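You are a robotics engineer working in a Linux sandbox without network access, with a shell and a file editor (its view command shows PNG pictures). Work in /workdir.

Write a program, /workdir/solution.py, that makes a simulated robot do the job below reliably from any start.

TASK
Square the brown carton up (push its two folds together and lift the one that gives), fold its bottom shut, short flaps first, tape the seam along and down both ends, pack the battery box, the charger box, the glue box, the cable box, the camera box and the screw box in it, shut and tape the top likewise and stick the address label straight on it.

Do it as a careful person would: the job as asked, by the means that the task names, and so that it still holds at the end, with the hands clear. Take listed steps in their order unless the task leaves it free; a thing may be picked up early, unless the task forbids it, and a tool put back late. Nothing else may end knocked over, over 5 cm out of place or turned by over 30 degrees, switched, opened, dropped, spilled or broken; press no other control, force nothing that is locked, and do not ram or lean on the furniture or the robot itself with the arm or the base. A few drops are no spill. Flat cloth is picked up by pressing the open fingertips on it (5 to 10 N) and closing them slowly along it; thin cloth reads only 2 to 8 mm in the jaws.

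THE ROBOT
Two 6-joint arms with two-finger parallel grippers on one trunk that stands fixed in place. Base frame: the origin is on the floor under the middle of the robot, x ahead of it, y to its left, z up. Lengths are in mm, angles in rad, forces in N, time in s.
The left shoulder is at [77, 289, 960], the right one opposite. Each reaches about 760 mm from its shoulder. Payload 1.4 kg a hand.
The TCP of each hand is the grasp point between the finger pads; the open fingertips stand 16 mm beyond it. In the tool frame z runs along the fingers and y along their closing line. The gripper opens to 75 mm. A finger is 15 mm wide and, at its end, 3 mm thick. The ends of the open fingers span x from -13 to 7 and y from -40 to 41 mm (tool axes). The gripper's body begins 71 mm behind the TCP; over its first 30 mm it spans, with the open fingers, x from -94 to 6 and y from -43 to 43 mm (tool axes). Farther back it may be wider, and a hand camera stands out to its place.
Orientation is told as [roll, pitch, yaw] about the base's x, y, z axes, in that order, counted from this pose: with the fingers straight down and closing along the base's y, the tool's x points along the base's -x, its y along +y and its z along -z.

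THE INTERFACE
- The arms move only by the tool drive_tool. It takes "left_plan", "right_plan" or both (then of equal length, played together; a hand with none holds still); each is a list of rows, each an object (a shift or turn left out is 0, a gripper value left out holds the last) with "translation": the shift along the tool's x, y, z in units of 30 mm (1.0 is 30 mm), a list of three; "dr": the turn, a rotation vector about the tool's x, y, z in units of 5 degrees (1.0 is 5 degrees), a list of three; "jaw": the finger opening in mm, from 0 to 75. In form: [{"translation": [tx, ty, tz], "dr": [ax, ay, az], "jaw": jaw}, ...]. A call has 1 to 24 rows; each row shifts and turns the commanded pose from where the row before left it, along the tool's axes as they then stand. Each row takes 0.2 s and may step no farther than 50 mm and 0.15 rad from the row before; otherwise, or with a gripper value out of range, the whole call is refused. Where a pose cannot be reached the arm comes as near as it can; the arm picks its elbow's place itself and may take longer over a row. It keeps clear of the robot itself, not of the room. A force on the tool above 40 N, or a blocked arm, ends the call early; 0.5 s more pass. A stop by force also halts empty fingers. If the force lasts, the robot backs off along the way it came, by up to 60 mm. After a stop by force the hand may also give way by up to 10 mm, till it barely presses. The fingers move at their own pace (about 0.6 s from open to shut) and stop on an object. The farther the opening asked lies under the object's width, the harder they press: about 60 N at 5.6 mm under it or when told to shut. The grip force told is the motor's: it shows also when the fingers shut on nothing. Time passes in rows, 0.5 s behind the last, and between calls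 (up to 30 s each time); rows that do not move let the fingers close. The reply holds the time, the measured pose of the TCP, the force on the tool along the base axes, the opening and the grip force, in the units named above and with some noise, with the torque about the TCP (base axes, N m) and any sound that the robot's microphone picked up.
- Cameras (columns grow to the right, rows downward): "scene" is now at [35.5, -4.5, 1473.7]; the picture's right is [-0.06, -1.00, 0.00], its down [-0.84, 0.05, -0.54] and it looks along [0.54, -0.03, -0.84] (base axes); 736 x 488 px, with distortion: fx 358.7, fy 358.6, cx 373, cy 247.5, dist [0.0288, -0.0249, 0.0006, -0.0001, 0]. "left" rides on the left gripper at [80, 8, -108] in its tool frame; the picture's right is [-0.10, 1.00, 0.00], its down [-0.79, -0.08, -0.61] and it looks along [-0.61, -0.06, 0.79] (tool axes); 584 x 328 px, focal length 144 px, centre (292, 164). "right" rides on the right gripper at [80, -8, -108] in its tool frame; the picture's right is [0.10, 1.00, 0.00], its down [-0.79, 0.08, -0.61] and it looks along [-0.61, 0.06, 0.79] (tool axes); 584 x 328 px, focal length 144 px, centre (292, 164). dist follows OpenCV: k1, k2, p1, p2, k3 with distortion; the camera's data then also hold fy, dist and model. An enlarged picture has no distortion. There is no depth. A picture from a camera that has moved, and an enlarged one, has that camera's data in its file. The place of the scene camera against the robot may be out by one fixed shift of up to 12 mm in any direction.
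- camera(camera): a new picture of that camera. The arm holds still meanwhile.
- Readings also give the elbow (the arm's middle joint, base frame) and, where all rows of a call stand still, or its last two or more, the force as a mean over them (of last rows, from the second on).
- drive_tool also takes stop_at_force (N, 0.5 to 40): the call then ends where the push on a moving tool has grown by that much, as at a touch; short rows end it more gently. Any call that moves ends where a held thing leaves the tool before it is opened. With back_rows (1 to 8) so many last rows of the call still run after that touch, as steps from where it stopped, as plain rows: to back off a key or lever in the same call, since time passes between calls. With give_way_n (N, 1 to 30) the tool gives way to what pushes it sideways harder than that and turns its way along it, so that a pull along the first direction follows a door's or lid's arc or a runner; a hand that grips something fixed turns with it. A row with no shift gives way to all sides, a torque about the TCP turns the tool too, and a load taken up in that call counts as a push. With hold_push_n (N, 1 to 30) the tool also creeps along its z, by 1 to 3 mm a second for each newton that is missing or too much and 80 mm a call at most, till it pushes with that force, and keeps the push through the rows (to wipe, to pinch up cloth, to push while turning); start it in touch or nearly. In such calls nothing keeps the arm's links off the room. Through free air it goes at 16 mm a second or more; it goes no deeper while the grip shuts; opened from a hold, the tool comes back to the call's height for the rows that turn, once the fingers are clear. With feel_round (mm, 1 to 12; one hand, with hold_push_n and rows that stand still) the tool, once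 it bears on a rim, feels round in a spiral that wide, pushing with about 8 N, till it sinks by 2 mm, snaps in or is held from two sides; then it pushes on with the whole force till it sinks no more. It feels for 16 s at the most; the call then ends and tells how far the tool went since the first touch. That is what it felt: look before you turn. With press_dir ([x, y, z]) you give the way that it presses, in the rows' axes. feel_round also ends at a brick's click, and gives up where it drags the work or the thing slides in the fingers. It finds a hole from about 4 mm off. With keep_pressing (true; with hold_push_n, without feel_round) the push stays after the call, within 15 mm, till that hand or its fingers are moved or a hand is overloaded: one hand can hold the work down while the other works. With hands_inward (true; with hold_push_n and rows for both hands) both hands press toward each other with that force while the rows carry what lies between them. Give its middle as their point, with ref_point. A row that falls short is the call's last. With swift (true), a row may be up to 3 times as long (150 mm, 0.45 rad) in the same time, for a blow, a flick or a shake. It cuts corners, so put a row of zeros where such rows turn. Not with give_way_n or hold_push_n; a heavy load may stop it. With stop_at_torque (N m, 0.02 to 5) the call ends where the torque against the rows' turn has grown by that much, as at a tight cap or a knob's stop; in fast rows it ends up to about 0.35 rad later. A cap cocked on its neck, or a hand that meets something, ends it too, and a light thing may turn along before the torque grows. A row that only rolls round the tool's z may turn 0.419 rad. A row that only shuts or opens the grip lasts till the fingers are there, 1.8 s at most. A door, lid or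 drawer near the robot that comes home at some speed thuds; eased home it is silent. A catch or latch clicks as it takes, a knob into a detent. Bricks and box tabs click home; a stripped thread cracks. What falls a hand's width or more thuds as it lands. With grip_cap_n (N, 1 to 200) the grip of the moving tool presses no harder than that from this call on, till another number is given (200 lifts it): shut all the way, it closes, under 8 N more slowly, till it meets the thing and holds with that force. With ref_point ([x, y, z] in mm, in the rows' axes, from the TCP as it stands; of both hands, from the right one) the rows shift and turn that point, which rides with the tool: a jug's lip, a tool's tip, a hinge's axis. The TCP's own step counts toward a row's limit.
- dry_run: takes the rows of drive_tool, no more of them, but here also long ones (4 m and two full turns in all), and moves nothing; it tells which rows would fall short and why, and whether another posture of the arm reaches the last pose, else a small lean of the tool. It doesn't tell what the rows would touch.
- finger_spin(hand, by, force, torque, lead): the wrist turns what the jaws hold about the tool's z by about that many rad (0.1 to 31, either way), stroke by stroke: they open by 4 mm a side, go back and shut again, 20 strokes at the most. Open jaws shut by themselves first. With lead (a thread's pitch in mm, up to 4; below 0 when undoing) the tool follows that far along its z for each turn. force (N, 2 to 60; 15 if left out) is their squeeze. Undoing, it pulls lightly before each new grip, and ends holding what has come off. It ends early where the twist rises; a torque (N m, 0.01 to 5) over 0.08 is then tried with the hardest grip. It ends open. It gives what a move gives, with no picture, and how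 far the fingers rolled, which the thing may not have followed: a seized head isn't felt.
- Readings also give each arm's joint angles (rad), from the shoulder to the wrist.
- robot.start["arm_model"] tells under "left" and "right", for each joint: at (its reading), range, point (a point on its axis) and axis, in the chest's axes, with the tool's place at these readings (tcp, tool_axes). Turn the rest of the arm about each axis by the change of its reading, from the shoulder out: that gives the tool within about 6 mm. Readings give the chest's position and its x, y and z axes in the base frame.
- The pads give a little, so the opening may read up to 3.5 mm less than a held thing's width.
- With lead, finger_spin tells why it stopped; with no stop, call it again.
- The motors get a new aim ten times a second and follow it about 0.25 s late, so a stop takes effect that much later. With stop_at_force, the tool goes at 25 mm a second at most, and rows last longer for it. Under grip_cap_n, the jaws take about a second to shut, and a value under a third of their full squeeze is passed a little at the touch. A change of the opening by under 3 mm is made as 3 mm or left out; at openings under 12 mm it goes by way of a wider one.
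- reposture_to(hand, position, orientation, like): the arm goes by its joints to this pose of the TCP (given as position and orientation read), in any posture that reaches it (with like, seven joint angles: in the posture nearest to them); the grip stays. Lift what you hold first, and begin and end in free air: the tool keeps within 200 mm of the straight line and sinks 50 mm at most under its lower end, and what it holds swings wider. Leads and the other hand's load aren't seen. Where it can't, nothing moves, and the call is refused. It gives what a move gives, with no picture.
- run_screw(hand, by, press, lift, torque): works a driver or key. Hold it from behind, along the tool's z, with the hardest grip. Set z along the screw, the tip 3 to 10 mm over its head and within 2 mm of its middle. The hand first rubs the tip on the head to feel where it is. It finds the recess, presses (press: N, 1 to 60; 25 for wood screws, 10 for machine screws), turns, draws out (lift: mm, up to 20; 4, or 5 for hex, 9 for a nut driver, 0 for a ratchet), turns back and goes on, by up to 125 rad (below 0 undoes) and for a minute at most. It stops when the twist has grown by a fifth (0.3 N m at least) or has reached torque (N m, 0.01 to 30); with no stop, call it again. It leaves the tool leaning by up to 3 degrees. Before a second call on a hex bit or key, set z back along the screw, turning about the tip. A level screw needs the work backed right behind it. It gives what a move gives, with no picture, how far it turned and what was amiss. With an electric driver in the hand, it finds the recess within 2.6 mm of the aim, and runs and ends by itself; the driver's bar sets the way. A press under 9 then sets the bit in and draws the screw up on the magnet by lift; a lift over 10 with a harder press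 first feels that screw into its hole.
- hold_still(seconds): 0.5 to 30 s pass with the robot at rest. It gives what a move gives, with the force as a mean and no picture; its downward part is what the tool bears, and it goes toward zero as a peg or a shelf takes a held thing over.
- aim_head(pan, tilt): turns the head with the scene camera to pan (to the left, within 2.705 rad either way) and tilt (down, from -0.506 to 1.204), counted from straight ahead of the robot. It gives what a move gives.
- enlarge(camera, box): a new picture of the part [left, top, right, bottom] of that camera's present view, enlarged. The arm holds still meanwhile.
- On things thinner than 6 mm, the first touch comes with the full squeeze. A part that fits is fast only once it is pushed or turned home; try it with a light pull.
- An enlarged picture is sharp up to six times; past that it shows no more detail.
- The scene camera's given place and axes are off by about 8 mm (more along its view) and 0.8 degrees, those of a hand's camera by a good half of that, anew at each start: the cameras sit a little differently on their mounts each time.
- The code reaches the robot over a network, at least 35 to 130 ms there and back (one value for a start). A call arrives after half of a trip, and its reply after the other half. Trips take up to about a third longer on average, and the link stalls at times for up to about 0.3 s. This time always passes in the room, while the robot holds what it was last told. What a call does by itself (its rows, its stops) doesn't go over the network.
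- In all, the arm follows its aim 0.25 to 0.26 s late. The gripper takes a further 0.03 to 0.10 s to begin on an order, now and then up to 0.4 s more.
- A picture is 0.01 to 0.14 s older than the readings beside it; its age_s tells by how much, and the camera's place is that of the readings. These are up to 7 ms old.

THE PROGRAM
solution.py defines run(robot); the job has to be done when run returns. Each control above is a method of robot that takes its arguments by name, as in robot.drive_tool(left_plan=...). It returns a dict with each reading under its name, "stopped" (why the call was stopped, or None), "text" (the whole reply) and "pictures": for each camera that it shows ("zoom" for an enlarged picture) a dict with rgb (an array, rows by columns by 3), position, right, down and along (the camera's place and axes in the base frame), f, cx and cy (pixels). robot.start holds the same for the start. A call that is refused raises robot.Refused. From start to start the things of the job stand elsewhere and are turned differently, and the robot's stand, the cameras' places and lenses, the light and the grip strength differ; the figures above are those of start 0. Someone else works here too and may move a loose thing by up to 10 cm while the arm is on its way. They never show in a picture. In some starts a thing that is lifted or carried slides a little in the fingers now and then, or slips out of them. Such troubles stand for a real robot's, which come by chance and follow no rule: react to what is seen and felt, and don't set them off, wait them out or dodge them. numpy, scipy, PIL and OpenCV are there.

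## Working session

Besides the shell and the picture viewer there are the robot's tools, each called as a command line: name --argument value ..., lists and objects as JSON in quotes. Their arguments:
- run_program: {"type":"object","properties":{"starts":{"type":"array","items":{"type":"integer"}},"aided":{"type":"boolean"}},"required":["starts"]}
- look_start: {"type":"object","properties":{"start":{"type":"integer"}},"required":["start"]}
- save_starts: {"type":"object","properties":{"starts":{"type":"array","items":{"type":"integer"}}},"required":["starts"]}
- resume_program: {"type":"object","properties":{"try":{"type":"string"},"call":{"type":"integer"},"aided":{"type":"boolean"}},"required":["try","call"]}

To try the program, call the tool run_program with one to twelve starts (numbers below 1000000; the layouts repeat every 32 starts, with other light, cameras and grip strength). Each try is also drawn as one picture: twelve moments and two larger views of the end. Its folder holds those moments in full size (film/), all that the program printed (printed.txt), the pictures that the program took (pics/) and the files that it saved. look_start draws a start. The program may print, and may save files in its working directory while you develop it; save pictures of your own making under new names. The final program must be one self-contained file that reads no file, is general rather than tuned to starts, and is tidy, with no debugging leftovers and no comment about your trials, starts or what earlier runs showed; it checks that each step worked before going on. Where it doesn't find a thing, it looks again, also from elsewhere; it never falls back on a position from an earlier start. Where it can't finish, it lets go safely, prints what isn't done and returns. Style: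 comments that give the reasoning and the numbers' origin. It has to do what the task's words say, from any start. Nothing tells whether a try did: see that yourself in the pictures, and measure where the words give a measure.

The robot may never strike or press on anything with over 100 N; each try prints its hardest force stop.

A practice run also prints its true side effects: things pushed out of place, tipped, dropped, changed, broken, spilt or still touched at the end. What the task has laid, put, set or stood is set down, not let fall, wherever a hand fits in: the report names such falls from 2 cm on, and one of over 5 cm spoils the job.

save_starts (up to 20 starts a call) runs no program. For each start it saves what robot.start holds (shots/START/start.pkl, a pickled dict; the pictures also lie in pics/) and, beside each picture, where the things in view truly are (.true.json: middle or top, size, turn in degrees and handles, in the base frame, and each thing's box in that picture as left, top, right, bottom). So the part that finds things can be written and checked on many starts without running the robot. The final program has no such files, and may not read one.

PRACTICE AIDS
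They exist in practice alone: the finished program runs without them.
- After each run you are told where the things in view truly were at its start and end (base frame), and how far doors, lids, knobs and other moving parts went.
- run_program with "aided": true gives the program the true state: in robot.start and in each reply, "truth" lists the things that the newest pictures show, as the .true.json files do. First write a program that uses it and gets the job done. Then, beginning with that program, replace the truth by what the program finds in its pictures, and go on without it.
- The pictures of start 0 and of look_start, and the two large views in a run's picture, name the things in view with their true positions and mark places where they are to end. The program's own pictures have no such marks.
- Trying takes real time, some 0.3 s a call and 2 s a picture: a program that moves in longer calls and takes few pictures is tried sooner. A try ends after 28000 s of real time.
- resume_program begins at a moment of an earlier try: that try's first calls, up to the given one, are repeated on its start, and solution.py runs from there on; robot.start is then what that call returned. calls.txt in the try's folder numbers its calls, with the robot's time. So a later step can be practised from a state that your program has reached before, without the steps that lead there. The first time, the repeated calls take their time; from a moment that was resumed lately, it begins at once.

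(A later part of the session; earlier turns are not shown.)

```bash
cd /workdir && cat src/core.py src/bot.py
```

```text
import itertools
import math
import re

import cv2
import numpy as np
from scipy.linalg import block_diag
from scipy.spatial.transform import Rotation

TABLE = 740.0
X, Y, Z = np.eye(3)
DOWN = np.diag([-1.0, 1.0, -1.0])
HANDS = ("left", "right")
SIDE = {"left": 1.0, "right": -1.0}


def vec(*a):
    return np.array(a, float)


def unit(v):
    return np.asarray(v, float) / np.linalg.norm(v)


def sin(degrees):
    return math.sin(math.radians(degrees))


def cos(degrees):
    return math.cos(math.radians(degrees))


def heading(v):
    return math.degrees(math.atan2(v[1], v[0]))


def turn(axis, degrees):
    return from_rotvec(axis * math.radians(degrees))


def rotvec(R):
    return Rotation.from_matrix(R).as_rotvec()


def from_rotvec(v):
    return cv2.Rodrigues(np.asarray(v, float))[0]


def tool_axes(z, x):
    """Tool orientation with the fingers along z and the camera side toward x."""
    z = unit(z)
    x = unit(x - z * (x @ z))
    return np.column_stack([x, np.cross(z, x), z])


def wrap(degrees, period=360.0):
    return (degrees + period / 2) % period - period / 2


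# Link lengths and joint ranges as robot.start["arm_model"] gives them.
UPPER, FORE, FORE_BEND = 264.0, math.hypot(245, 60), math.atan2(60, 245)
WRIST_LINK, TCP_FROM_WRIST = 74.0, vec(44.0, 0.0, 166.3)
LOW = np.array([-2.583, -1.536, 0.035, -1.536, 0.035, -2.059])
HIGH = np.array([3.019, 2.059, 3.054, 1.536, 3.107, 2.059])


def joints_for(hand, p, R):
    """The six joint angles that put the TCP at this pose, elbow up; None beyond the arm's length."""
    s = -SIDE[hand]
    w = p - R @ TCP_FROM_WRIST - vec(60, 300 * SIDE[hand], 960)
    yaw = math.atan2(w[1], w[0])
    M = from_rotvec(-yaw * Z) @ R
    z = M[:, 2]
    swing = math.asin(np.clip(z[1], -1, 1))
    best = None
    for flip in (0, 1):
        pitch = math.atan2(-z[2], z[0]) + flip * math.pi
        sw = swing if not flip else wrap(math.pi - swing, 2 * math.pi)
        rest = (from_rotvec(pitch * Y) @ from_rotvec(sw * Z)).T @ M
        roll = math.atan2(rest[2, 1], rest[1, 1])
        r = math.hypot(w[0], w[1]) - 20 - WRIST_LINK * math.cos(pitch)
        h = w[2] + WRIST_LINK * math.sin(pitch)
        d = math.hypot(r, h)
        c = (d * d - UPPER ** 2 - FORE ** 2) / (2 * UPPER * FORE)
        if abs(c) > 1:
            continue
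        bend = math.acos(c)
        shoulder = math.atan2(r, h) - math.atan2(FORE * math.sin(bend), UPPER + FORE * math.cos(bend))
        elbow = bend + FORE_BEND
        wrist = wrap(pitch - shoulder - elbow + math.pi / 2, 2 * math.pi)
        q = np.array([s * yaw, shoulder, elbow, wrist, math.pi / 2 - s * sw, s * roll])
        if best is None or slack(q) > slack(best):
            best = q
    return best


def slack(q):
    """Distance (rad) of the tightest joint from its end; a nearly straight elbow counts as an end."""
    if q is None:
        return -1.0
    return float(min((q - LOW).min(), (HIGH - q).min(), q[2] - FORE_BEND - 0.15))


def reach(hand, p, R):
    return slack(joints_for(hand, p, R))


def pose_for(hand, q):
    s = -SIDE[hand]
    A = from_rotvec(s * q[0] * Z)
    pitch = q[1] + q[2] - math.pi / 2 + q[3]
    fore = q[1] + q[2] - FORE_BEND
    w = vec(20 + UPPER * math.sin(q[1]) + FORE * math.sin(fore) + WRIST_LINK * math.cos(pitch), 0,
            UPPER * math.cos(q[1]) + FORE * math.cos(fore) - WRIST_LINK * math.sin(pitch))
    R = A @ from_rotvec(pitch * Y) @ from_rotvec(s * (math.pi / 2 - q[4]) * Z) @ from_rotvec(s * q[5] * X) @ tool_axes(X, -Z)
    return vec(60, 300 * SIDE[hand], 960) + A @ w + R @ TCP_FROM_WRIST, R


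def read_pose(reply, hand):
    return np.array(reply[hand + "_position"], float), Rotation.from_euler("xyz", reply[hand + "_orientation"]).as_matrix() @ DOWN


def read_joints(reply, hand):
    return np.delete(np.array(reply[hand + "_joint angles"], float), 2)


def jacobian(hand, q):
    """Rows: TCP shift (m) and turn (rad) per rad of each joint."""
    p, R = pose_for(hand, q)
    cols = []
    for dq in np.eye(6) * 1e-5:
        p1, R1 = pose_for(hand, q + dq)
        cols.append(np.r_[(p1 - p) / 1000, rotvec(R1 @ R.T)] / 1e-5)
    return np.array(cols).T


class Failed(Exception):
    """A step could not be done; the text says which."""


def blend(a, b, t):
    return a[0] + (b[0] - a[0]) * t, a[1] @ from_rotvec(rotvec(a[1].T @ b[1]) * t)


def apart(a, b):
    """Distance (mm) and angle (degrees) between two poses."""
    return float(np.linalg.norm(a[0] - b[0])), math.degrees(np.linalg.norm(rotvec(a[1].T @ b[1])))


# Each joint is a spring (N m per rad) with dry friction (the lag in rad at which it starts to move).
STIFFNESS = vec(80, 80, 80, 10, 10, 10)
TRIM_LIMIT = vec(20, 30, 30, 60, 60, 60) / 1000


def stiction(q):
    """The shoulder's friction grows with the load, that is with how far out the wrist is."""
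    out = UPPER * math.sin(q[1]) + FORE * math.sin(q[1] + q[2] - FORE_BEND)
    return vec(4.5, 3.5 + 0.029 * abs(out), 9, 10, 9, 8) / 1000


class Arm:
    """One arm's wanted pose, and the command that makes the soft joints arrive there."""

    def __init__(self, hand, reply):
        self.hand = hand
        self.push = np.zeros(3)
        self.load = (0.0, np.zeros(3))
        self.point = np.zeros(3)
        self.zero, self.base = np.zeros(6), np.zeros(3)
        self.restart(reply)

    def place(self, q):
        """Where the tool truly is at these joint readings."""
        p, R = pose_for(self.hand, q + self.zero)
        return p + self.base, R

    def joints(self, p, R):
        """The joint readings at which the tool truly has this pose."""
        q = joints_for(self.hand, p - self.base, R)
        return None if q is None else q - self.zero

    def restart(self, reply):
        self.sent = read_pose(reply, self.hand)
        self.q = read_joints(reply, self.hand)
        self.goal = self.place(self.q)
        self.drag, self.trim, self.push = np.zeros(6), np.zeros((2, 6)), np.zeros(3)

    def lever(self, q, point):
        """Joint torques per newton along x, y and z at this point of the tool frame."""
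        J = jacobian(self.hand, q)
        return J[:3].T + np.cross(J[3:].T, pose_for(self.hand, q)[1] @ point / 1000)

    def lead(self):
        """How far each joint's command runs ahead for friction; trim corrects it for either way."""
        return self.drag * stiction(self.q) + (self.trim[0] * (1 - self.drag) + self.trim[1] * (1 + self.drag)) / 2

    def command(self, pose, push):
        q = self.joints(*pose)
        if q is None:
            raise Failed(f"the {self.hand} hand cannot reach {np.round(pose[0])}")
        self.drag = np.clip(self.drag + (q - self.q) / 0.003, -1, 1)
        self.goal, self.q, self.push = pose, q, push
        lead = self.lead()
        if self.load[0] or push.any():
            lead = lead + (self.lever(q, self.point) @ push + self.lever(q, self.load[1])[:, 2] * self.load[0]) / STIFFNESS
        return pose_for(self.hand, np.clip(q + lead, LOW + 0.004, HIGH - 0.004))


class Arms:
    """Both arms, driven through absolute poses (position, orientation matrix) in the base frame."""

    def __init__(self, robot):
        self.robot = robot
        self.reply = robot.start
        self.arm = {h: Arm(h, robot.start) for h in HANDS}

    def pose(self, hand):
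        return self.arm[hand].place(read_joints(self.reply, hand))

    def reach(self, hand, p, R):
        return slack(self.arm[hand].joints(p, R))

    def goal(self, hand):
        return self.arm[hand].goal

    def width(self, hand):
        return float(self.reply[hand + "_width"])

    def lag(self, hand):
        return self.goal(hand)[0] - self.pose(hand)[0]

    def force(self, hand):
        """Force (N) that the hand puts on the world, from how far its springs are wound up."""
        arm, q = self.arm[hand], read_joints(self.reply, hand)
        torque = (joints_for(hand, *arm.sent) - q - arm.lead()) * STIFFNESS
        torque -= arm.lever(q, arm.load[1])[:, 2] * arm.load[0]
        J = arm.lever(q, arm.point)
        w = 1 / (stiction(q) * STIFFNESS + 0.1)
        return np.linalg.lstsq(J * w[:, None], torque * w, rcond=None)[0]

    def play(self, paths, jaw=None, push=None, **options):
        """One pose a row for each hand; the push (N) ramps to the given one. False if cut short."""
        count = len(next(iter(paths.values())))
        sent, source = {h: [] for h in paths}, []
        ramps = {h: (self.arm[h].push, np.array((push or {}).get(h, self.arm[h].push), float)) for h in paths}
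        lead = {h: [self.arm[h].sent[0] - self.goal(h)[0]] for h in paths}
        for i in range(count):
            a = {h: sent[h][-1] if sent[h] else self.arm[h].sent for h in paths}
            b = {h: self.arm[h].command(paths[h][i], f0 + (f1 - f0) * (i + 1) / count) for h, (f0, f1) in ramps.items()}
            n = max(1, *(math.ceil(max(d / 48, t / 8.4)) for d, t in (apart(a[h], b[h]) for h in paths)))
            source += [i] * n
            for h in paths:
                lead[h].append(b[h][0] - paths[h][i][0])
                sent[h] += [blend(a[h], b[h], (k + 1) / n) for k in range(n)]
        cuts = [0]
        for i in range(len(source)):
            grown = max(np.linalg.norm(lead[h][source[i] + 1] - lead[h][source[cuts[-1]]]) for h in paths)
            if i - cuts[-1] == 24 or grown > 50 and source[i] > source[cuts[-1]]:
                cuts.append(i)
        for first, end in zip(cuts, cuts[1:] + [len(source)]):
            plans, before = {}, {h: self.arm[h].sent for h in paths}
            for hand in paths:
                p, R = before[hand]
                rows = []
                for p1, R1 in sent[hand][first:end]:
                    rows.append({"translation": (R.T @ (p1 - p) / 30).tolist(),
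                                 "dr": (np.degrees(rotvec(R.T @ R1)) / 5).tolist()})
                    p, R = p1, R1
                if jaw and hand in jaw:
                    rows[0]["jaw"] = float(jaw[hand])
                plans[hand + "_plan"] = rows
                self.arm[hand].sent = (p, R)
            self.reply = self.robot.drive_tool(**plans, **options)
            short = {h: str(v) for h in paths for k, v in self.reply.items() if k.startswith(h) and "out of reach" in k}
            if self.reply["stopped"]:
                print("   cut short:", self.reply["stopped"])
                for hand in paths:
                    self.arm[hand].restart(self.reply)
                return False
            if short:
                print("   cut short:", short)
                row = first + min(int(re.search(r"row (\d+)", text)[1]) for text in short.values()) - 1
                for hand in paths:
                    arm, last = self.arm[hand], sent[hand][row]
                    earlier = sent[hand][row - 1] if row > first else before[hand]
                    missed = re.search(r"short by ([\d.]+) mm", short.get(hand, ""))
                    back = min(1.0, float(missed[1]) / max(apart(earlier, last)[0], 1e-3)) if missed else 0.0
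                    arm.restart(self.reply)
                    arm.sent = blend(last, earlier, back)
                return False
        return True

    def follow(self, ways, step=30.0, swing=7.0, rows=1, **options):
        """Go straight from pose to pose, at most step mm and swing degrees a row; hands keep in step."""
        paths = {h: [] for h in ways}
        last = {h: self.goal(h) for h in ways}
        for i in range(len(next(iter(ways.values())))):
            n = max(rows, *(math.ceil(max(d / step, t / swing) - 1e-6) for d, t in (apart(last[h], w[i]) for h, w in ways.items())))
            for h, w in ways.items():
                paths[h] += [blend(last[h], w[i], (k + 1) / n) for k in range(n)]
                last[h] = w[i]
        return self.play(paths, **options)

    def line(self, hand, p, R=None, jaw=None, push=None, **options):
        R = self.goal(hand)[1] if R is None else R
        return self.follow({hand: [(np.array(p, float), R)]}, jaw=None if jaw is None else {hand: jaw},
                           push=None if push is None else {hand: push}, **options)

    def shift(self, hand, by, **options):
        return self.line(hand, self.goal(hand)[0] + by, **options)

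    def swing_to(self, goals, **options):
        """Free move with the joints turning evenly, so that no joint meets its end on the way."""
        ends = {h: self.arm[h].joints(*goal) for h, goal in goals.items()}
        for hand, q in ends.items():
            if slack(q) < 0:
                raise Failed(f"the {hand} hand cannot reach {np.round(goals[hand][0])}")
            self.arm[hand].trim[:] = 0
        n = 1
        while True:
            paths = {h: [self.arm[h].place(self.arm[h].q + (q - self.arm[h].q) * k / n) for k in range(n + 1)] for h, q in ends.items()}
            if all(d < 38 and t < 7.2 for path in paths.values() for d, t in map(apart, path, path[1:])):
                return self.play({h: path[1:] for h, path in paths.items()}, **options)
            n += 1

    def settle(self, *hands, within=1.5, tries=4):
        """In free air: lead each joint on by what it still lacks."""
        for _ in range(tries):
            off = [h for h in hands if np.any(np.array(apart(self.pose(h), self.goal(h))) > (within, max(0.6, within / 2)))]
            if not off:
                return
            for hand in off:
                arm = self.arm[hand]
                lack = arm.q - read_joints(self.reply, hand)
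                lack[np.abs(lack) < (0.0015, 0.0015, 0.0015, 0.003, 0.003, 0.005)] = 0
                onward = lack * arm.drag > 0.9 * np.abs(lack)
                arm.trim += np.where(onward, lack, 0) * np.array([lack < 0, lack > 0])
                arm.trim = np.clip(arm.trim, -TRIM_LIMIT, TRIM_LIMIT)
                arm.drag = np.where(lack != 0, np.sign(lack), arm.drag)
            self.play({h: [self.goal(h)] for h in off})

    def spot(self, hand, pose=None):
        """Where the working point (fingertip, roller) is, now or at the given pose."""
        p, R = pose or self.pose(hand)
        return p + R @ self.arm[hand].point

    def press(self, hand, push, tries=4, most=25.0):
        """Bear on something with this force: the goal follows the working point till the two agree.
        Gives how far the goal has moved along the push."""
        along, moved = unit(push), 0.0
        self.line(hand, self.goal(hand)[0], push=push, rows=3)
        for _ in range(tries):
            gap = float((self.spot(hand) - self.spot(hand, self.goal(hand))) @ along)
            gap = min(gap, most - moved)
            if abs(gap) < 1.5:
                break
            moved += gap
            self.shift(hand, gap * along, step=8)
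        return moved

    def grip(self, hand, jaw, **options):
        self.play({hand: [self.goal(hand)]}, jaw={hand: jaw}, **options)
        return self.width(hand)
```

```bash
cd /workdir && cat src/things.py src/see.py
```

```text
# ---------------------------------------------------------------- the things' shapes

CORNERS = np.array(list(itertools.product((0, 1), repeat=3)), float)
# Length, width and height, in the order of packing.
BOXES = {"battery": (88, 52, 18), "charger": (72, 46, 34), "glue": (104, 30, 26),
         "cable": (84, 44, 24), "camera": (56, 42, 22), "screw": (58, 38, 20)}
# The carton: half its inner length and width, half a wall's height, flap length and card thickness.
HALF_LONG, HALF_WIDE, HALF_HIGH, FLAP, CARD = 120.0, 85.0, 51.0, 86.0, 3.6
LABEL, LABEL_HEIGHT = (114.0, 76.0), 815.0
# The tape gun, seen from above with the handle toward -x, from the middle of its bounding box.
ROLL, ROLL_RADIUS, ROLLER, ROLLER_RADIUS, HANDLE_Y = vec(33.5, 8, 0), 54.0, vec(141.5, -50.5, 0), 12.0, -18.0
GUN_HEIGHT, GUN_WEIGHT = TABLE + 29, 4.4


def block(low, high):
    return np.asarray(low, float) + CORNERS * np.subtract(high, low)


def on_table(state, height):
    """The pose of a thing whose state begins with x, y and yaw."""
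    return vec(state[0], state[1], height), turn(Z, state[2])


def placed(parts, pose):
    return [part @ pose[1].T + pose[0] for part in parts]


def box_shape(name, state):
    """The white box shows against the table by its bright top alone, the others by their colour."""
    length, width, height = BOXES[name]
    part = block((-length / 2, -width / 2, height if name == "charger" else 0), (length / 2, width / 2, height))
    return [(name, p) for p in placed([part], on_table(state, TABLE))]


def label_shape(state, height=LABEL_HEIGHT):
    half = vec(*LABEL, 0) / 2
    return [("label", p) for p in placed([block(-half, half)], on_table(state, height))]


def gun_shape(pose):
    rim = np.array([ROLL + vec(ROLL_RADIUS * cos(a), ROLL_RADIUS * sin(a), z) for a in range(0, 360, 12) for z in (-23, 25)])
    handle = block((-152, HANDLE_Y - 10, -24), (-35, HANDLE_Y + 10, 24))
    return list(zip(("tape", "handle"), placed([rim, handle], pose)))


def carton_shape(state, tipped):
    """The state is x, y, yaw, the angle of the walls (0 flat, 90 square) and the flaps' angles (0 open,
    90 shut): left, back, right and front at the bottom, then at the top. The carton begins lying on its
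    front wall, bottom toward -x, and has been tipped away from the robot so many times."""
    lean = 2 * HALF_WIDE * vec(0, -cos(state[3]), sin(state[3]))
    hinges = [vec(0, HALF_LONG, -HALF_WIDE), vec(0, HALF_LONG, -HALF_WIDE) + lean,
              vec(0, -HALF_LONG, -HALF_WIDE) + lean, vec(0, -HALF_LONG, -HALF_WIDE)]
    parts = []
    for side in range(4):
        start, run = hinges[side], hinges[(side + 1) % 4] - hinges[side]
        along = unit(run)
        out, high = np.cross(along, X), HALF_HIGH - (4 if side % 2 == 0 else 0)
        parts.append(start - high * X + CORNERS @ [2 * high * X, run, CARD * out])
        for end, angle in ((-1, state[4 + side]), (1, state[8 + side])):
            edge, face = end * cos(angle) * X - sin(angle) * out, end * sin(angle) * X + cos(angle) * out
            root = start + 3 * along + end * high * X + CARD / 2 * (out - face)
            parts.append(root + CORNERS @ [FLAP * edge, run - 6 * along, CARD * face])
    middle, K = on_table(state, carton_middle(tipped))
    return [("card", p) for p in placed(parts, (middle, K @ turn(Y, 90 * tipped)))]


def carton_middle(tipped):
    """Height of the walls' middle: on a long wall, on the open top flaps, on the other wall, on the bottom."""
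    return TABLE + (HALF_WIDE + CARD, HALF_HIGH + FLAP - 1, HALF_WIDE + CARD, HALF_HIGH + 1.5)[tipped]


# ---------------------------------------------------------------- seeing

# Share of red and of blue in each material, after dividing by the table's grey; that takes out the
# camera's colour cast and the light. The white things are told by their brightness instead.
TINTS = {"card": (0.29, -0.29), "battery": (-0.19, -0.08), "glue": (0.03, 0.23), "cable": (-0.33, 0.39),
         "camera": (0.68, -0.37), "screw": (0.43, -0.58), "handle": (0.85, -0.45), "tape": (0.62, -0.6)}

# How large the unknown errors may be (mm, degrees). The scene camera: shift and turn. An arm: the zeros
# of its joints and a shift. A hand's camera: shift and turn on its mount.
ERRORS = {"scene": vec(12, 12, 12, 0.8, 0.8, 0.8),
          **{hand: vec(1, 1, 1, 4, 2, 2, 15, 15, 15) for hand in HANDS},
          **{hand + " camera": vec(3, 3, 3, 0.4, 0.4, 0.4) for hand in HANDS}}


def true_pose(hand, q, error):
    p, R = pose_for(hand, q + np.radians(error[:6]))
    return p + error[6:], R


def moved(pose, error):
    """A pose shifted and turned along its own axes."""
    return pose[0] + pose[1] @ error[:3], pose[1] @ from_rotvec(np.radians(error[3:]))


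def lookup(image, pixels):
    """The image between its pixels (whose middles lie at half numbers); NaN outside."""
    flat = (pixels.reshape(-1, pixels.shape[-2], 2) - 0.5).astype(np.float32)
    found = cv2.remap(image, flat[..., 0], flat[..., 1], cv2.INTER_LINEAR, borderValue=(np.nan,) * 4)
    return found.reshape(pixels.shape[:-1] + image.shape[2:])


class View:
    """One picture, and where things fall in it. world holds the states of things and the errors."""

    def __init__(self, picture, camera, reading):
        self.name, self.rgb = camera, picture["rgb"].astype(np.float32)
        self.pose = np.array(picture["position"]), np.column_stack([picture[k] for k in ("right", "down", "along")])
        self.focal, self.centre = vec(picture["f"], picture.get("fy", picture["f"])), vec(picture["cx"], picture["cy"])
        self.dist = picture.get("dist", np.zeros(5))
        if camera in HANDS:
            self.q = read_joints(reading, camera)
            p, R = read_pose(reading, camera)
            self.mount = R.T @ (self.pose[0] - p), R.T @ self.pose[1]

    def camera(self, world):
        if self.name not in HANDS:
            return moved(self.pose, world["scene"])
        p, R = true_pose(self.name, self.q, world[self.name])
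        return moved((p + R @ self.mount[0], R @ self.mount[1]), world[self.name + " camera"])

    def pixels(self, points, world):
        """NaN for points behind the lens."""
        p, axes = self.camera(world)
        seen = (points - p) @ axes
        flat = seen[..., :2] / np.where(seen[..., 2:] > 15, seen[..., 2:], np.nan)
        k1, k2, p1, p2, k3 = self.dist
        r2 = np.minimum((flat ** 2).sum(-1, keepdims=True), 2.0)
        skew = 2 * (flat @ vec(p2, p1))[..., None] * flat + r2 * vec(p2, p1)
        return (flat * (1 + r2 * (k1 + r2 * (k2 + r2 * k3))) + skew) * self.focal + self.centre

    def table_grey(self, world):
        """The commonest colour among the nearly neutral ones where the table must be."""
        spots = np.array([[(x, y, TABLE) for x in range(360, 700, 8)] for y in range(-560, 320, 8)])
        colours = lookup(self.rgb, np.nan_to_num(self.pixels(spots, world), nan=-9)).reshape(-1, 3)
        colours = colours[np.ptp(colours, axis=1) < 0.25 * colours.mean(1)]
        grey = np.median(colours, axis=0)
        return np.median(colours[np.abs(colours / grey - 1).max(1) < 0.3], axis=0)

    def balance(self, grey):
        relative = cv2.GaussianBlur(self.rgb, (0, 0), 0.6) / grey.astype(np.float32)
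        self.light = relative.mean(2)
        self.tint = (relative[..., ::2] - self.light[..., None]) / (self.light[..., None] + 0.02)
        self.matches = {}

    def match(self, material):
        """1 where the picture has that material's colour, 0 on the table; NaN on the black gripper."""
        if material not in self.matches:
            if material in TINTS:
                tint = np.float32(TINTS[material])
                like = np.clip(1 - np.linalg.norm(self.tint - tint, axis=2) / np.linalg.norm(tint), 0, 0.8) / 0.8
                like[self.light < 0.27] = np.nan
            else:
                like = np.clip((self.light - 1.1) / 0.45, 0, 1) * (np.linalg.norm(self.tint, axis=2) < 0.2)
            self.matches[material] = like.astype(np.float32)
        return self.matches[material]

    def outline(self, shape, world):
        """Points on the silhouette of a shape made of convex parts: their weights on the shape's corners,
        their pixels, the outward normals and the part that each belongs to."""
        corners = self.pixels(np.vstack([points for _, points in shape]), world)
        cover, rows, first = np.zeros(self.rgb.shape[:2], np.uint8), [], 0
        for part, (_, points) in enumerate(shape):
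            own = corners[first:first + len(points)]
            if np.all(np.abs(own) < 5000):
                hull = first + cv2.convexHull(own.astype(np.float32), returnPoints=False)[:, 0]
                cv2.fillConvexPoly(cover, np.round((corners[hull] - 0.5) * 16).astype(np.int32), 1, shift=4)
                for a, b in zip(hull, np.roll(hull, -1)):
                    step = corners[b] - corners[a]
                    count = min(int(np.linalg.norm(step) / 3), 24)
                    rows += [(a, b, (k + 0.5) / count, *unit(vec(step[1], -step[0])), part) for k in range(count)]
            first += len(points)
        rows = np.array(rows).reshape(-1, 6)
        mix = np.eye(first)[rows[:, 0].astype(int)] * (1 - rows[:, 2:3]) + np.eye(first)[rows[:, 1].astype(int)] * rows[:, 2:3]
        at, normal = self.pixels(mix @ np.vstack([points for _, points in shape]), world), rows[:, 3:5]
        free = lookup(cover.astype(np.float32), (at + 2.5 * normal)[None])[0] < 0.1 if len(rows) else np.zeros(0, bool)
        return mix[free], at[free], normal[free], rows[free, 5].astype(int)

    def contrast(self, shape, part, at, normal):
        """How much more like its part's material the picture is just inside each point than just outside."""
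        found = np.full(at.shape[:-1], np.nan, np.float32)
        for material in {material for material, _ in shape}:
            own = np.array([shape[k][0] == material for k in part], bool)
            if own.any():
                image, here, across = self.match(material), at[:, own], normal[own]
                found[:, own] = sum(lookup(image, here - d * across) - lookup(image, here + d * across) for d in (0.7, 1.8)) / 2
        return found

    def edges(self, shape, world, play):
        """Where the silhouette truly is: shifted as a whole by up to play mm, then point by point across.
        Gives the corner weights, normals and pixels of the points found, and the share that was found."""
        mix, at, normal, part = self.outline(shape, world)
        if len(at) < 8:
            return mix[:0], normal[:0], at[:0], 0.0
        p, axes = self.camera(world)
        reach_px = min(play * self.focal[0] / max((shape[0][1].mean(0) - p) @ axes[:, 2], 60), 90)
        if reach_px > 4:
            steps = np.linspace(-reach_px, reach_px, 2 * int(reach_px / 2) + 1)
            shifts, few = np.array(list(itertools.product(steps, steps))), slice(None, None, 1 + len(at) // 120)
            score = np.nan_to_num(self.contrast(shape, part[few], at[few] + shifts[:, None], normal[few])).mean(1)
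            at = at + shifts[np.argmax(score * (1 - 0.15 * np.linalg.norm(shifts, axis=1) / reach_px))]
        across = np.arange(-1, 1.01, 1 / 12) * np.clip(reach_px / 2, 3, 12)
        strength = np.nan_to_num(self.contrast(shape, part, at + across[:, None, None] * normal, normal))
        best = strength.argmax(0)
        peak = np.maximum(strength - 0.6 * strength.max(0), 0) * (np.abs(across[:, None] - across[best]) < 2.5)
        good = (strength.max(0) > 0.3) & (best > 0) & (best < len(across) - 1)
        offset = (across @ peak)[good] / peak.sum(0)[good]
        return mix[good], normal[good], at[good] + offset[:, None] * normal[good], float(good.mean())


def fit(world, views, shapes, free, plays):
    """Adjust the free entries of world, each within about the given spread, till the shapes' silhouettes lie
    on the pictures' edges; once for each of the narrowing plays. Gives the share of the outline found."""
    spread = np.concatenate([np.broadcast_to(free[key], world[key].shape) for key in free])
    expected = np.concatenate([world[key] * (key not in ERRORS) for key in free])
    state = np.concatenate([world[key] for key in free])
    cuts, loose = np.cumsum([len(world[key]) for key in free])[:-1], np.flatnonzero(spread)

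    def misses(state):
        trial = {**world, **dict(zip(free, np.split(state, cuts)))}
        corners = np.vstack([points for shape in shapes for _, points in shape(trial)])
        return np.concatenate([((view.pixels(mix @ corners, trial) - at) * normal).sum(1)
                               for view, (mix, normal, at) in zip(views, targets)])

    for play in plays:
        found = [[view.edges(shape(world), world, play) for shape in shapes] for view in views]
        targets = [(block_diag(*[f[0] for f in row]), *(np.vstack([f[k] for f in row]) for k in (1, 2))) for row in found]
        for _ in range(3):
            miss = np.nan_to_num(misses(state), nan=99.0)
            slopes = np.nan_to_num([(misses(state + np.eye(len(state))[k] * 0.01) - miss) * 100 * spread[k] for k in loose]).T
            # Neighbouring points err together, so each counts as if it were 3 px unsure; outliers fade out.
            weight = 1 / (1 + (miss / max(0.7, 2 * np.median(np.abs(miss)) if len(miss) else 0)) ** 2) / 3 ** 2
            slopes = np.where(miss[:, None] == 99.0, 0, slopes)
            pull = slopes.T @ (weight * miss) + (state - expected)[loose] / spread[loose]
            state[loose] -= spread[loose] * np.linalg.solve(slopes.T @ (weight[:, None] * slopes) + np.eye(len(loose)), pull)
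        world.update(zip(free, np.split(state.copy(), cuts)))
    return float(np.mean([f[3] for row in found for f in row]) * np.mean(np.abs(miss) < 2)) if len(miss) else 0.0
```

```bash
cd /workdir && cat tmp/v.py tmp/v1.py tmp/c1.py tmp/lay.py; cat build.sh chk.sh; ls runs/060*/ | head -40
```

```text
import pickle,time,sys
for f in ('core','things','see'): exec(open(f'/workdir/src/{f}.py').read())
np.set_printoptions(precision=1,suppress=True,linewidth=200)
def draw(view,shapes,world,s=2):
    im=cv2.resize(view.rgb[:,:,::-1].astype(np.uint8),None,fx=s,fy=s,interpolation=cv2.INTER_CUBIC)
    for sh in shapes:
        for p in view.outline(sh(world),world)[1]: cv2.circle(im,(int(p[0]*s),int(p[1]*s)),1,(255,0,255),-1)
    return im
def loadviews(n):
    D=pickle.load(open(f'/workdir/runs/060_start{n}/views.pkl','rb'));T={}
    for _,r,_ in D:
        for t in r['truth']: T[t['name']]=t
    world={k:v*0 for k,v in ERRORS.items()}
    V=[View(r['pictures'][tag],'scene' if tag=='zoom' else tag,rd) for tag,r,rd in D]
    for cam in ('scene','left','right'):
        own=[v for v in V if v.name==cam];g=own[0].table_grey(world)
        for v in own: v.balance(g)
    true={b:vec(*T[b+' box']['centre'][:2],T[b+' box']['yaw']) for b in BOXES}
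    t=T['brown carton inside'];yaw=t['yaw']+90;o=vec(*t['top'])+45*turn(Z,yaw)@X;true['carton']=vec(o[0],o[1],yaw,2,*[0]*8)
    t=T['address label'];true['label']=vec(*t['centre'][:2],t['yaw']+90)
    if 'red tape gun' in T: t=T['red tape gun'];true['gun']=vec(*t['centre'][:2],t['yaw'])
    return V,world,true
SHAPES={**{b:(lambda w,b=b:box_shape(b,w[b])) for b in BOXES},'carton':lambda w:carton_shape(w['carton'],0),'label':lambda w:label_shape(w['label']),'gun':lambda w:gun_shape(on_table(w['gun'],GUN_HEIGHT))}
exec(open('/workdir/tmp/v.py').read())
for n in (20,7,26,19,18):
    V,world,true=loadviews(n);world.update({k:v.copy() for k,v in true.items()})
    if n==18: print([v.table_grey(world).round() for v in V[:12]])
    S=[SHAPES[k] for k in true if k!='gun'];t=time.time()
    print(n,fit(world,V[:4],S,{'scene':ERRORS['scene']},(30,12,4,4)),world['scene'],time.time()-t)
    for k in true:
        w=dict(world);q=fit(w,V[:4],[SHAPES[k]],{k:np.r_[20,20,10,np.zeros(len(true[k])-3)]},(8,4));print('  ',k[:4],(w[k]-true[k])[:3],round(q,2),end='')
    print()
cv2.imwrite('tmp/t.png',np.hstack([draw(v,[SHAPES[k] for k in true],world,1) for v in (V[1],V[3])]))
def sd(a): return math.sin(math.radians(a))
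def cd(a): return math.cos(math.radians(a))
VIEWS=[(330,260,900,-20,0,0,0),(400,130,880,-30,5,0,70),(400,60,900,-35,10,0,-70),(380,150,960,-35,35,0,0),(430,-20,900,-45,25,25,0),(350,120,900,-30,10,-35,-20),
       (450,60,930,-40,65,0,-90),(280,120,900,-45,-12,0,30),(470,250,900,-10,10,0,-45),(400,80,900,0,20,-42,0),(420,0,940,-45,75,0,90)]
def view_pose(h,x,y,z,az,lean,side,roll):
    s=SIDE[h];R=turn(Z,s*az)@turn(Y,-lean)@turn(X,s*side)@turn(Z,s*roll)@DOWN
    return tcp(vec(x,s*y-(0 if s>0 else 80),z),R),R
def run(robot):
    A=Arms(robot);D=[]
    away=lambda h:(vec(150,SIDE[h]*540,1000),turn(Z,SIDE[h]*60)@DOWN)
    def keep(tag,r): D.append((tag,{k:v for k,v in r.items() if k!='text'},{k:v for k,v in A.reply.items() if k not in('text','pictures')}))
    A.swing_to({h:away(h) for h in HANDS},jaw={h:0 for h in HANDS});robot.aim_head(pan=-.15,tilt=1.0)
    keep('scene',robot.camera(camera='scene'))
    for box in ([120,130,420,329],[330,130,630,329],[436,150,736,349]): keep('zoom',robot.enlarge(camera='scene',box=box))
    for h in HANDS:
        for v in VIEWS:
            A.swing_to({h:view_pose(h,*v)});keep(h,robot.camera(camera=h))
        A.swing_to({h:away(h)})
    pickle.dump(D,open('views.pkl','wb'))
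import json,numpy as np,cv2,math
def load(n):
    T={}
    for c in ['scene','left','right']:
        for t in json.load(open(f'/workdir/shots/{n}/pics/000_{c}.true.json'))['things']: T[t['name']]=t
    return T
if __name__=='__main__':
  ims=[]
  for n in range(32):
    T=load(n);im=np.full((190,330,3),255,np.uint8)
    px=lambda p:(int((550-p[1])/4),int((900-p[0])/4))
    def rect(c,sz,yaw,col,th=1):
        a=math.radians(yaw);u=np.array([math.cos(a),math.sin(a)]);v=np.array([-u[1],u[0]]);c=np.array(c[:2])
        cv2.polylines(im,[np.array([px(c+u*i*sz[0]/2+v*j*sz[1]/2) for i,j in((1,1),(1,-1),(-1,-1),(-1,1))])],True,col,th)
    for x in range(200,900,200): cv2.line(im,px((x,550)),px((x,-770)),(225,225,225))
    for y in range(-600,600,300): cv2.line(im,px((900,y)),px((150,y)),(225,225,225) if y else (150,150,150))
    for k,t in T.items():
        if k.endswith('box'): rect(t['centre'],t['size'],t['yaw'],(255,0,0))
        elif 'label' in k or 'gun' in k: rect(t['centre'],t['size'],t['yaw'],(0,160,0))
        elif 'inside' in k:
            a=math.radians(t['yaw']+90);u=np.array([math.cos(a),math.sin(a)]);v=np.array([-u[1],u[0]]);o=np.array(t['top'][:2])+45*u
            rect(o-85*v,(273,410),t['yaw']+90,(0,100,200));rect(o,(273,240),t['yaw']+90,(0,60,120),2)
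    cv2.putText(im,str(n),(5,20),0,.6,(0,0,255),2);cv2.rectangle(im,(0,0),(329,189),(0,0,0));ims.append(im)
  cv2.imwrite('/workdir/tmp/t.png',np.vstack([np.hstack(ims[i:i+4]) for i in range(0,32,4)]))
#!/bin/bash
cd /workdir; cat "$@" > solution.py; python3 -c "import ast;ast.parse(open('solution.py').read())"
#!/bin/bash
# chk.sh start file : build dev program and mock it
cd /workdir; n=$1; shift; ./build.sh src/core.py src/bot.py src/dev.py "$@"; python3 tmp/mock.py $n 2>&1| grep -E '!!|Error|Failed|line [0-9]+, in run' | head -8
runs/060_start18/:
calls.txt
film
film.png
pics
printed.txt
solution.py
views.pkl

runs/060_start19/:
calls.txt
film
film.png
pics
printed.txt
solution.py
views.pkl

runs/060_start20/:
calls.txt
film
film.png
pics
printed.txt
solution.py
views.pkl

runs/060_start26/:
calls.txt
film
film.png
pics
printed.txt
solution.py
views.pkl

runs/060_start7/:
calls.txt
film
film.png
```

```bash
cd /workdir && cat src/dev.py tmp/mock.py
```

```text
import pickle
np.set_printoptions(precision=2, suppress=True, linewidth=200)
def rows_between(p, R, p1, R1, n, jaw=None):
    out = []; rv = rotvec(R.T @ R1) / n
    for i in range(n):
        row = dict(translation=[float(v) for v in R.T @ (p1 - p) / n / 30], dr=[float(v) for v in np.degrees(rv) / 5])
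        if jaw is not None: row['jaw'] = jaw
        out.append(row)
        R = R @ from_rotvec(rv)
    return out
def show(r, h, tag=''):
    p, R = read_pose(r, h)
    print(tag, h, 't', r['t'], 'p', p, 'rpy', np.degrees(r[h + '_orientation']), 'F', r[h + '_contact_force'], 'w', r[h + '_width'], r[h+'_grip_force'], r['stopped'], [k for k in r if 'reach' in k])
def project(c, P):
    d = np.asarray(P, float) - c['position']
    return np.stack([c['cx'] + c['f'] * (d @ c['right']) / (d @ c['along']), c['cy'] + c['f'] * (d @ c['down']) / (d @ c['along'])], -1)
def zoom_at(robot, cam, c, P, mm, name=None):
    H, W = c['rgb'].shape[:2]
    u, v = project(c, P)
    w = mm * c['f'] / ((np.asarray(P) - c['position']) @ c['along'])
    w = min(max(w, W / 12), W / 2); hh = w * H / W
    u = np.clip(u, w, W - w); v = np.clip(v, hh, H - hh)
    z = robot.enlarge(camera=cam, box=[int(u - w), int(v - hh), int(u + w), int(v + hh)])
    return z['pictures']['zoom'], z
def truth(r, *names):
    return {t['name'].replace('brown carton ', ''): t for t in r.get('truth', []) if any(n in t['name'] for n in names)}
def show_truth(r, *names):
    for k, t in truth(r, *names).items():
        print('   T', k, {a: b for a, b in t.items() if a in ('centre', 'top', 'yaw', 'tilt', 'now', 'handles', 'pivot', 'axis', 'foot_top_z')})
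def st(A, tag='', names=('wall',), hands=HANDS):
    r = A.reply
    s = f"{tag} t={r['t']:.0f} "
    for h in hands:
        p, R = A.pose(h)
        s += f"{h[0]}:p{np.round(p).astype(int)} lag{np.round(A.lag(h)).astype(int)} F{np.round(A.force(h),0).astype(int)} w{A.width(h):.1f} "
    for k, t in truth(r, *names).items():
        s += f"|{k.replace('bottom','B').replace('top','T').replace(' flap','')} " + (f"{t['now']:.0f}" if 'now' in t else f"{t.get('centre', t.get('top'))} {t['yaw']} {t.get('tilt','')}")
    print(s)
def snap(A, P=None, mm=300):
    if not hasattr(A, 'c') or P is None:
        r = A.robot.camera(camera='scene'); A.c = r['pictures']['scene']; A.reply = dict(A.reply, truth=r.get('truth', []))
    if P is not None:
        z, r = zoom_at(A.robot, 'scene', A.c, P, mm); A.reply = dict(A.reply, truth=r.get('truth', []))
        return z
def tcp(tip, R): return tip - R @ vec(-3, 0, 16)
LOG = []
_play = Arms.play
def _logged(self, paths, **k):
    ok = _play(self, paths, **k)
    LOG.append(({h:self.arm[h].sent for h in HANDS}, {a: b for a, b in self.reply.items() if a not in ('pictures', 'text')}, ok))
    STATES.append((self.reply['t'], {h: copy.deepcopy(vars(self.arm[h])) for h in HANDS}, np.r_[read_joints(self.reply,'left'),read_joints(self.reply,'right')]))
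    assert ok or SOFT
    return ok
SOFT=[]
Arms.play = _logged
import copy, base64
STATES = []
def savelog():
    pickle.dump(LOG, open('log.pkl', 'wb')); pickle.dump(STATES, open('states.pkl', 'wb'))
def restore(A):
    if 'OLD' in globals() and A.reply['t'] > 0:
        old = pickle.loads(base64.b64decode(OLD)); q = np.r_[read_joints(A.reply,'left'),read_joints(A.reply,'right')]
        i = int(np.argmin([abs(s[0] - A.reply['t']) * (.01 if s[0] < A.reply['t'] + .4 else 1) + (np.abs(s[2] - q).max() * 10 if len(s) > 2 else 5) for s in old]))
        STATES.extend(old[:i + 1]); print('restored', old[i][0], A.reply['t'])
        for h in HANDS: vars(A.arm[h]).update(copy.deepcopy(STATES[-1][1][h]))
def logged(f):
    def run(robot):
        try: f(robot)
        finally: savelog()
    return run

def frame(A):
    t=truth(A.reply,'inside')['inside'];K=turn(Z,t['yaw']+90)
    o=np.array(t['top'])+K@vec(45,0,0);o[2]=0
    return o,K
def tipz(A,h): p,R=A.pose(h); return (p+R@vec(-3,0,16))[2]

CAL={25:{'left':((0,-5,0,74,-18,0),(17.2,3.2,-5.6)),'right':((-10,3,6,21,-12,-1),(5,4.1,-.4))}}
def arms(robot,start=25):
    A=Arms(robot)
    for h,(d,p) in CAL[start].items():
        A.arm[h].zero=vec(*d)/1000;A.arm[h].base=vec(*p);A.arm[h].restart(A.reply)
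    restore(A)
    return A
def tip(A,h): p,R=A.pose(h); return p+R@vec(-3,0,16)
OBST={}
def hand_balls(h,p,R,w):
    B=[]
    for s in (1,-1):
        B+=[(-8,s*(w/2+1),12,4),(2,s*(w/2+1),12,4),(-20,s*(w/2+3),-15,6),(0,s*(w/2+3),-15,6),(-55,s*(w/2+8),-55,8),(-3,s*(w/2+8),-55,8),(-35,s*(w/2+25),-55,8)]
    for z,r in ((-81,38),(-100,38),(-135,28),(-166,25)):
        B+=[(-44+r*math.cos(a),r*.85*math.sin(a),z,12) for a in np.arange(0,6.2,.785)]
    B+=[(30,0,-112,10),(55,0,-112,10),(85,0,-112,24)]
    B=np.array(B,float);P=p+B[:,:3]@R.T;r=B[:,3];q=joints_for(h,p,R)
    if q is not None:
        Ar=from_rotvec(-SIDE[h]*q[0]*Z);b=vec(60,300*SIDE[h],960);fore=q[1]+q[2]-FORE_BEND
        e=b+Ar@vec(20+UPPER*math.sin(q[1]),0,UPPER*math.cos(q[1]));w4=e+Ar@vec(FORE*math.sin(fore),0,FORE*math.cos(fore));w5=p-R@TCP_FROM_WRIST
        P=np.vstack([P,w5,w4,e+(w4-e)*.75,e+(w4-e)*.5,e+(w4-e)*.25,e]);r=np.r_[r,42,40,40,42,45,50]
    return P,r
def clearance(h,p,R,w,box):
    c,K,half=box;P,r=hand_balls(h,p,R,w);d=np.abs((P-c)@K)-half
    dist=np.linalg.norm(np.maximum(d,0),axis=1)+np.minimum(d.max(1),0)-r;i=dist.argmin();return dist[i],i
if 'MOCK' in globals():
    _play2=Arms.play
    def _checked(self,paths,**k):
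        import traceback
        where=[f"{f.name}:{f.lineno}" for f in traceback.extract_stack() if 'solution' in f.filename][1:-1]
        w={h:max(self.width(h),(k.get('jaw') or {}).get(h,0)) for h in HANDS}
        for h,path in paths.items():
            for name,box in list(OBST.items())+[('table',(vec(600,0,690),np.eye(3),vec(400,900,44))),('plate',(vec(0,0,430),np.eye(3),vec(160,500,440)))]:
                d,i,j=min((*clearance(h,*g,w[h],box),j) for j,g in enumerate(path))
                if d<0: print(f'!! {h} hits {name} by {-d:.0f} ball {i} row {j}/{len(path)}',path[j][0].round(),*where[-3:])
        worst=(1e9,)
        for j in range(len(next(iter(paths.values())))):
            (P,r),(Q,s)=(hand_balls(h,*(paths[h][j] if h in paths else self.goal(h)),w[h]) for h in HANDS)
            D=np.linalg.norm(P[:,None]-Q[None],axis=2)-r[:,None]-s[None];worst=min(worst,(D.min(),j,np.unravel_index(D.argmin(),D.shape)))
        if worst[0]<25: print(f'!! arms {worst[0]:.0f} apart row {worst[1]} balls',*worst[2],*where[-3:])
        return _play2(self,paths,**k)
    Arms.play=_checked
import sys,pickle,runpy,json,numpy as np
from scipy.spatial.transform import Rotation as Rot
sys.path.insert(0,'/workdir/src')
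import core
class Mock:
    class Refused(Exception): pass
    def __init__(s,n):
        s.start=pickle.load(open(f'/workdir/shots/{n%32}/start.pkl','rb'))
        T={}
        for c in ['scene','left','right']:
            for t in json.load(open(f'/workdir/shots/{n%32}/pics/000_{c}.true.json'))['things']: T[t['name']]=t
        s.start['truth']=list(T.values())
        s.r=dict(s.start);s.n=0
        s.P={h:core.read_pose(s.start,h) for h in core.HANDS}
    def drive_tool(s,left_plan=None,right_plan=None,**k):
        s.n+=1;r=dict(s.r)
        for h,pl in (('left',left_plan),('right',right_plan)):
            if not pl: continue
            assert len(pl)<=24
            p,R=s.P[h];said=False
            for i,row in enumerate(pl):
                t=np.array(row.get('translation',[0,0,0]))*30;d=np.radians(np.array(row.get('dr',[0,0,0]))*5)
                assert np.linalg.norm(t)<=50 and np.linalg.norm(d)<=.15,(t,d)
                p=p+R@t;R=R@core.from_rotvec(d)
                if 'jaw' in row: r[h+'_width']=row['jaw']
                if core.reach(h,p,R)<0 and not said: print('!!! call',s.n,h,'row',i,'unreachable',p.round(),core.joints_for(h,p,R));said=True
            s.P[h]=(p,R)
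            q=core.joints_for(h,p,R)
            if q is not None: r[h+'_joint angles']=list(np.insert(q,2,0))
            r[h+'_position']=list(p);r[h+'_orientation']=list(Rot.from_matrix(R@core.DOWN.T).as_euler('xyz'))
        s.r=r;return r
    def __getattr__(s,name):
        def f(**k):
            s.n+=1
            r=dict(s.r);r['pictures']=dict(r['pictures']);r['pictures']['zoom']=r['pictures']['scene'];return r
        return f
if __name__=='__main__':
    import os;os.chdir('/workdir/tmp')
    runpy.run_path('/workdir/solution.py',init_globals={'MOCK':1})['run'](Mock(int(sys.argv[1])))
```

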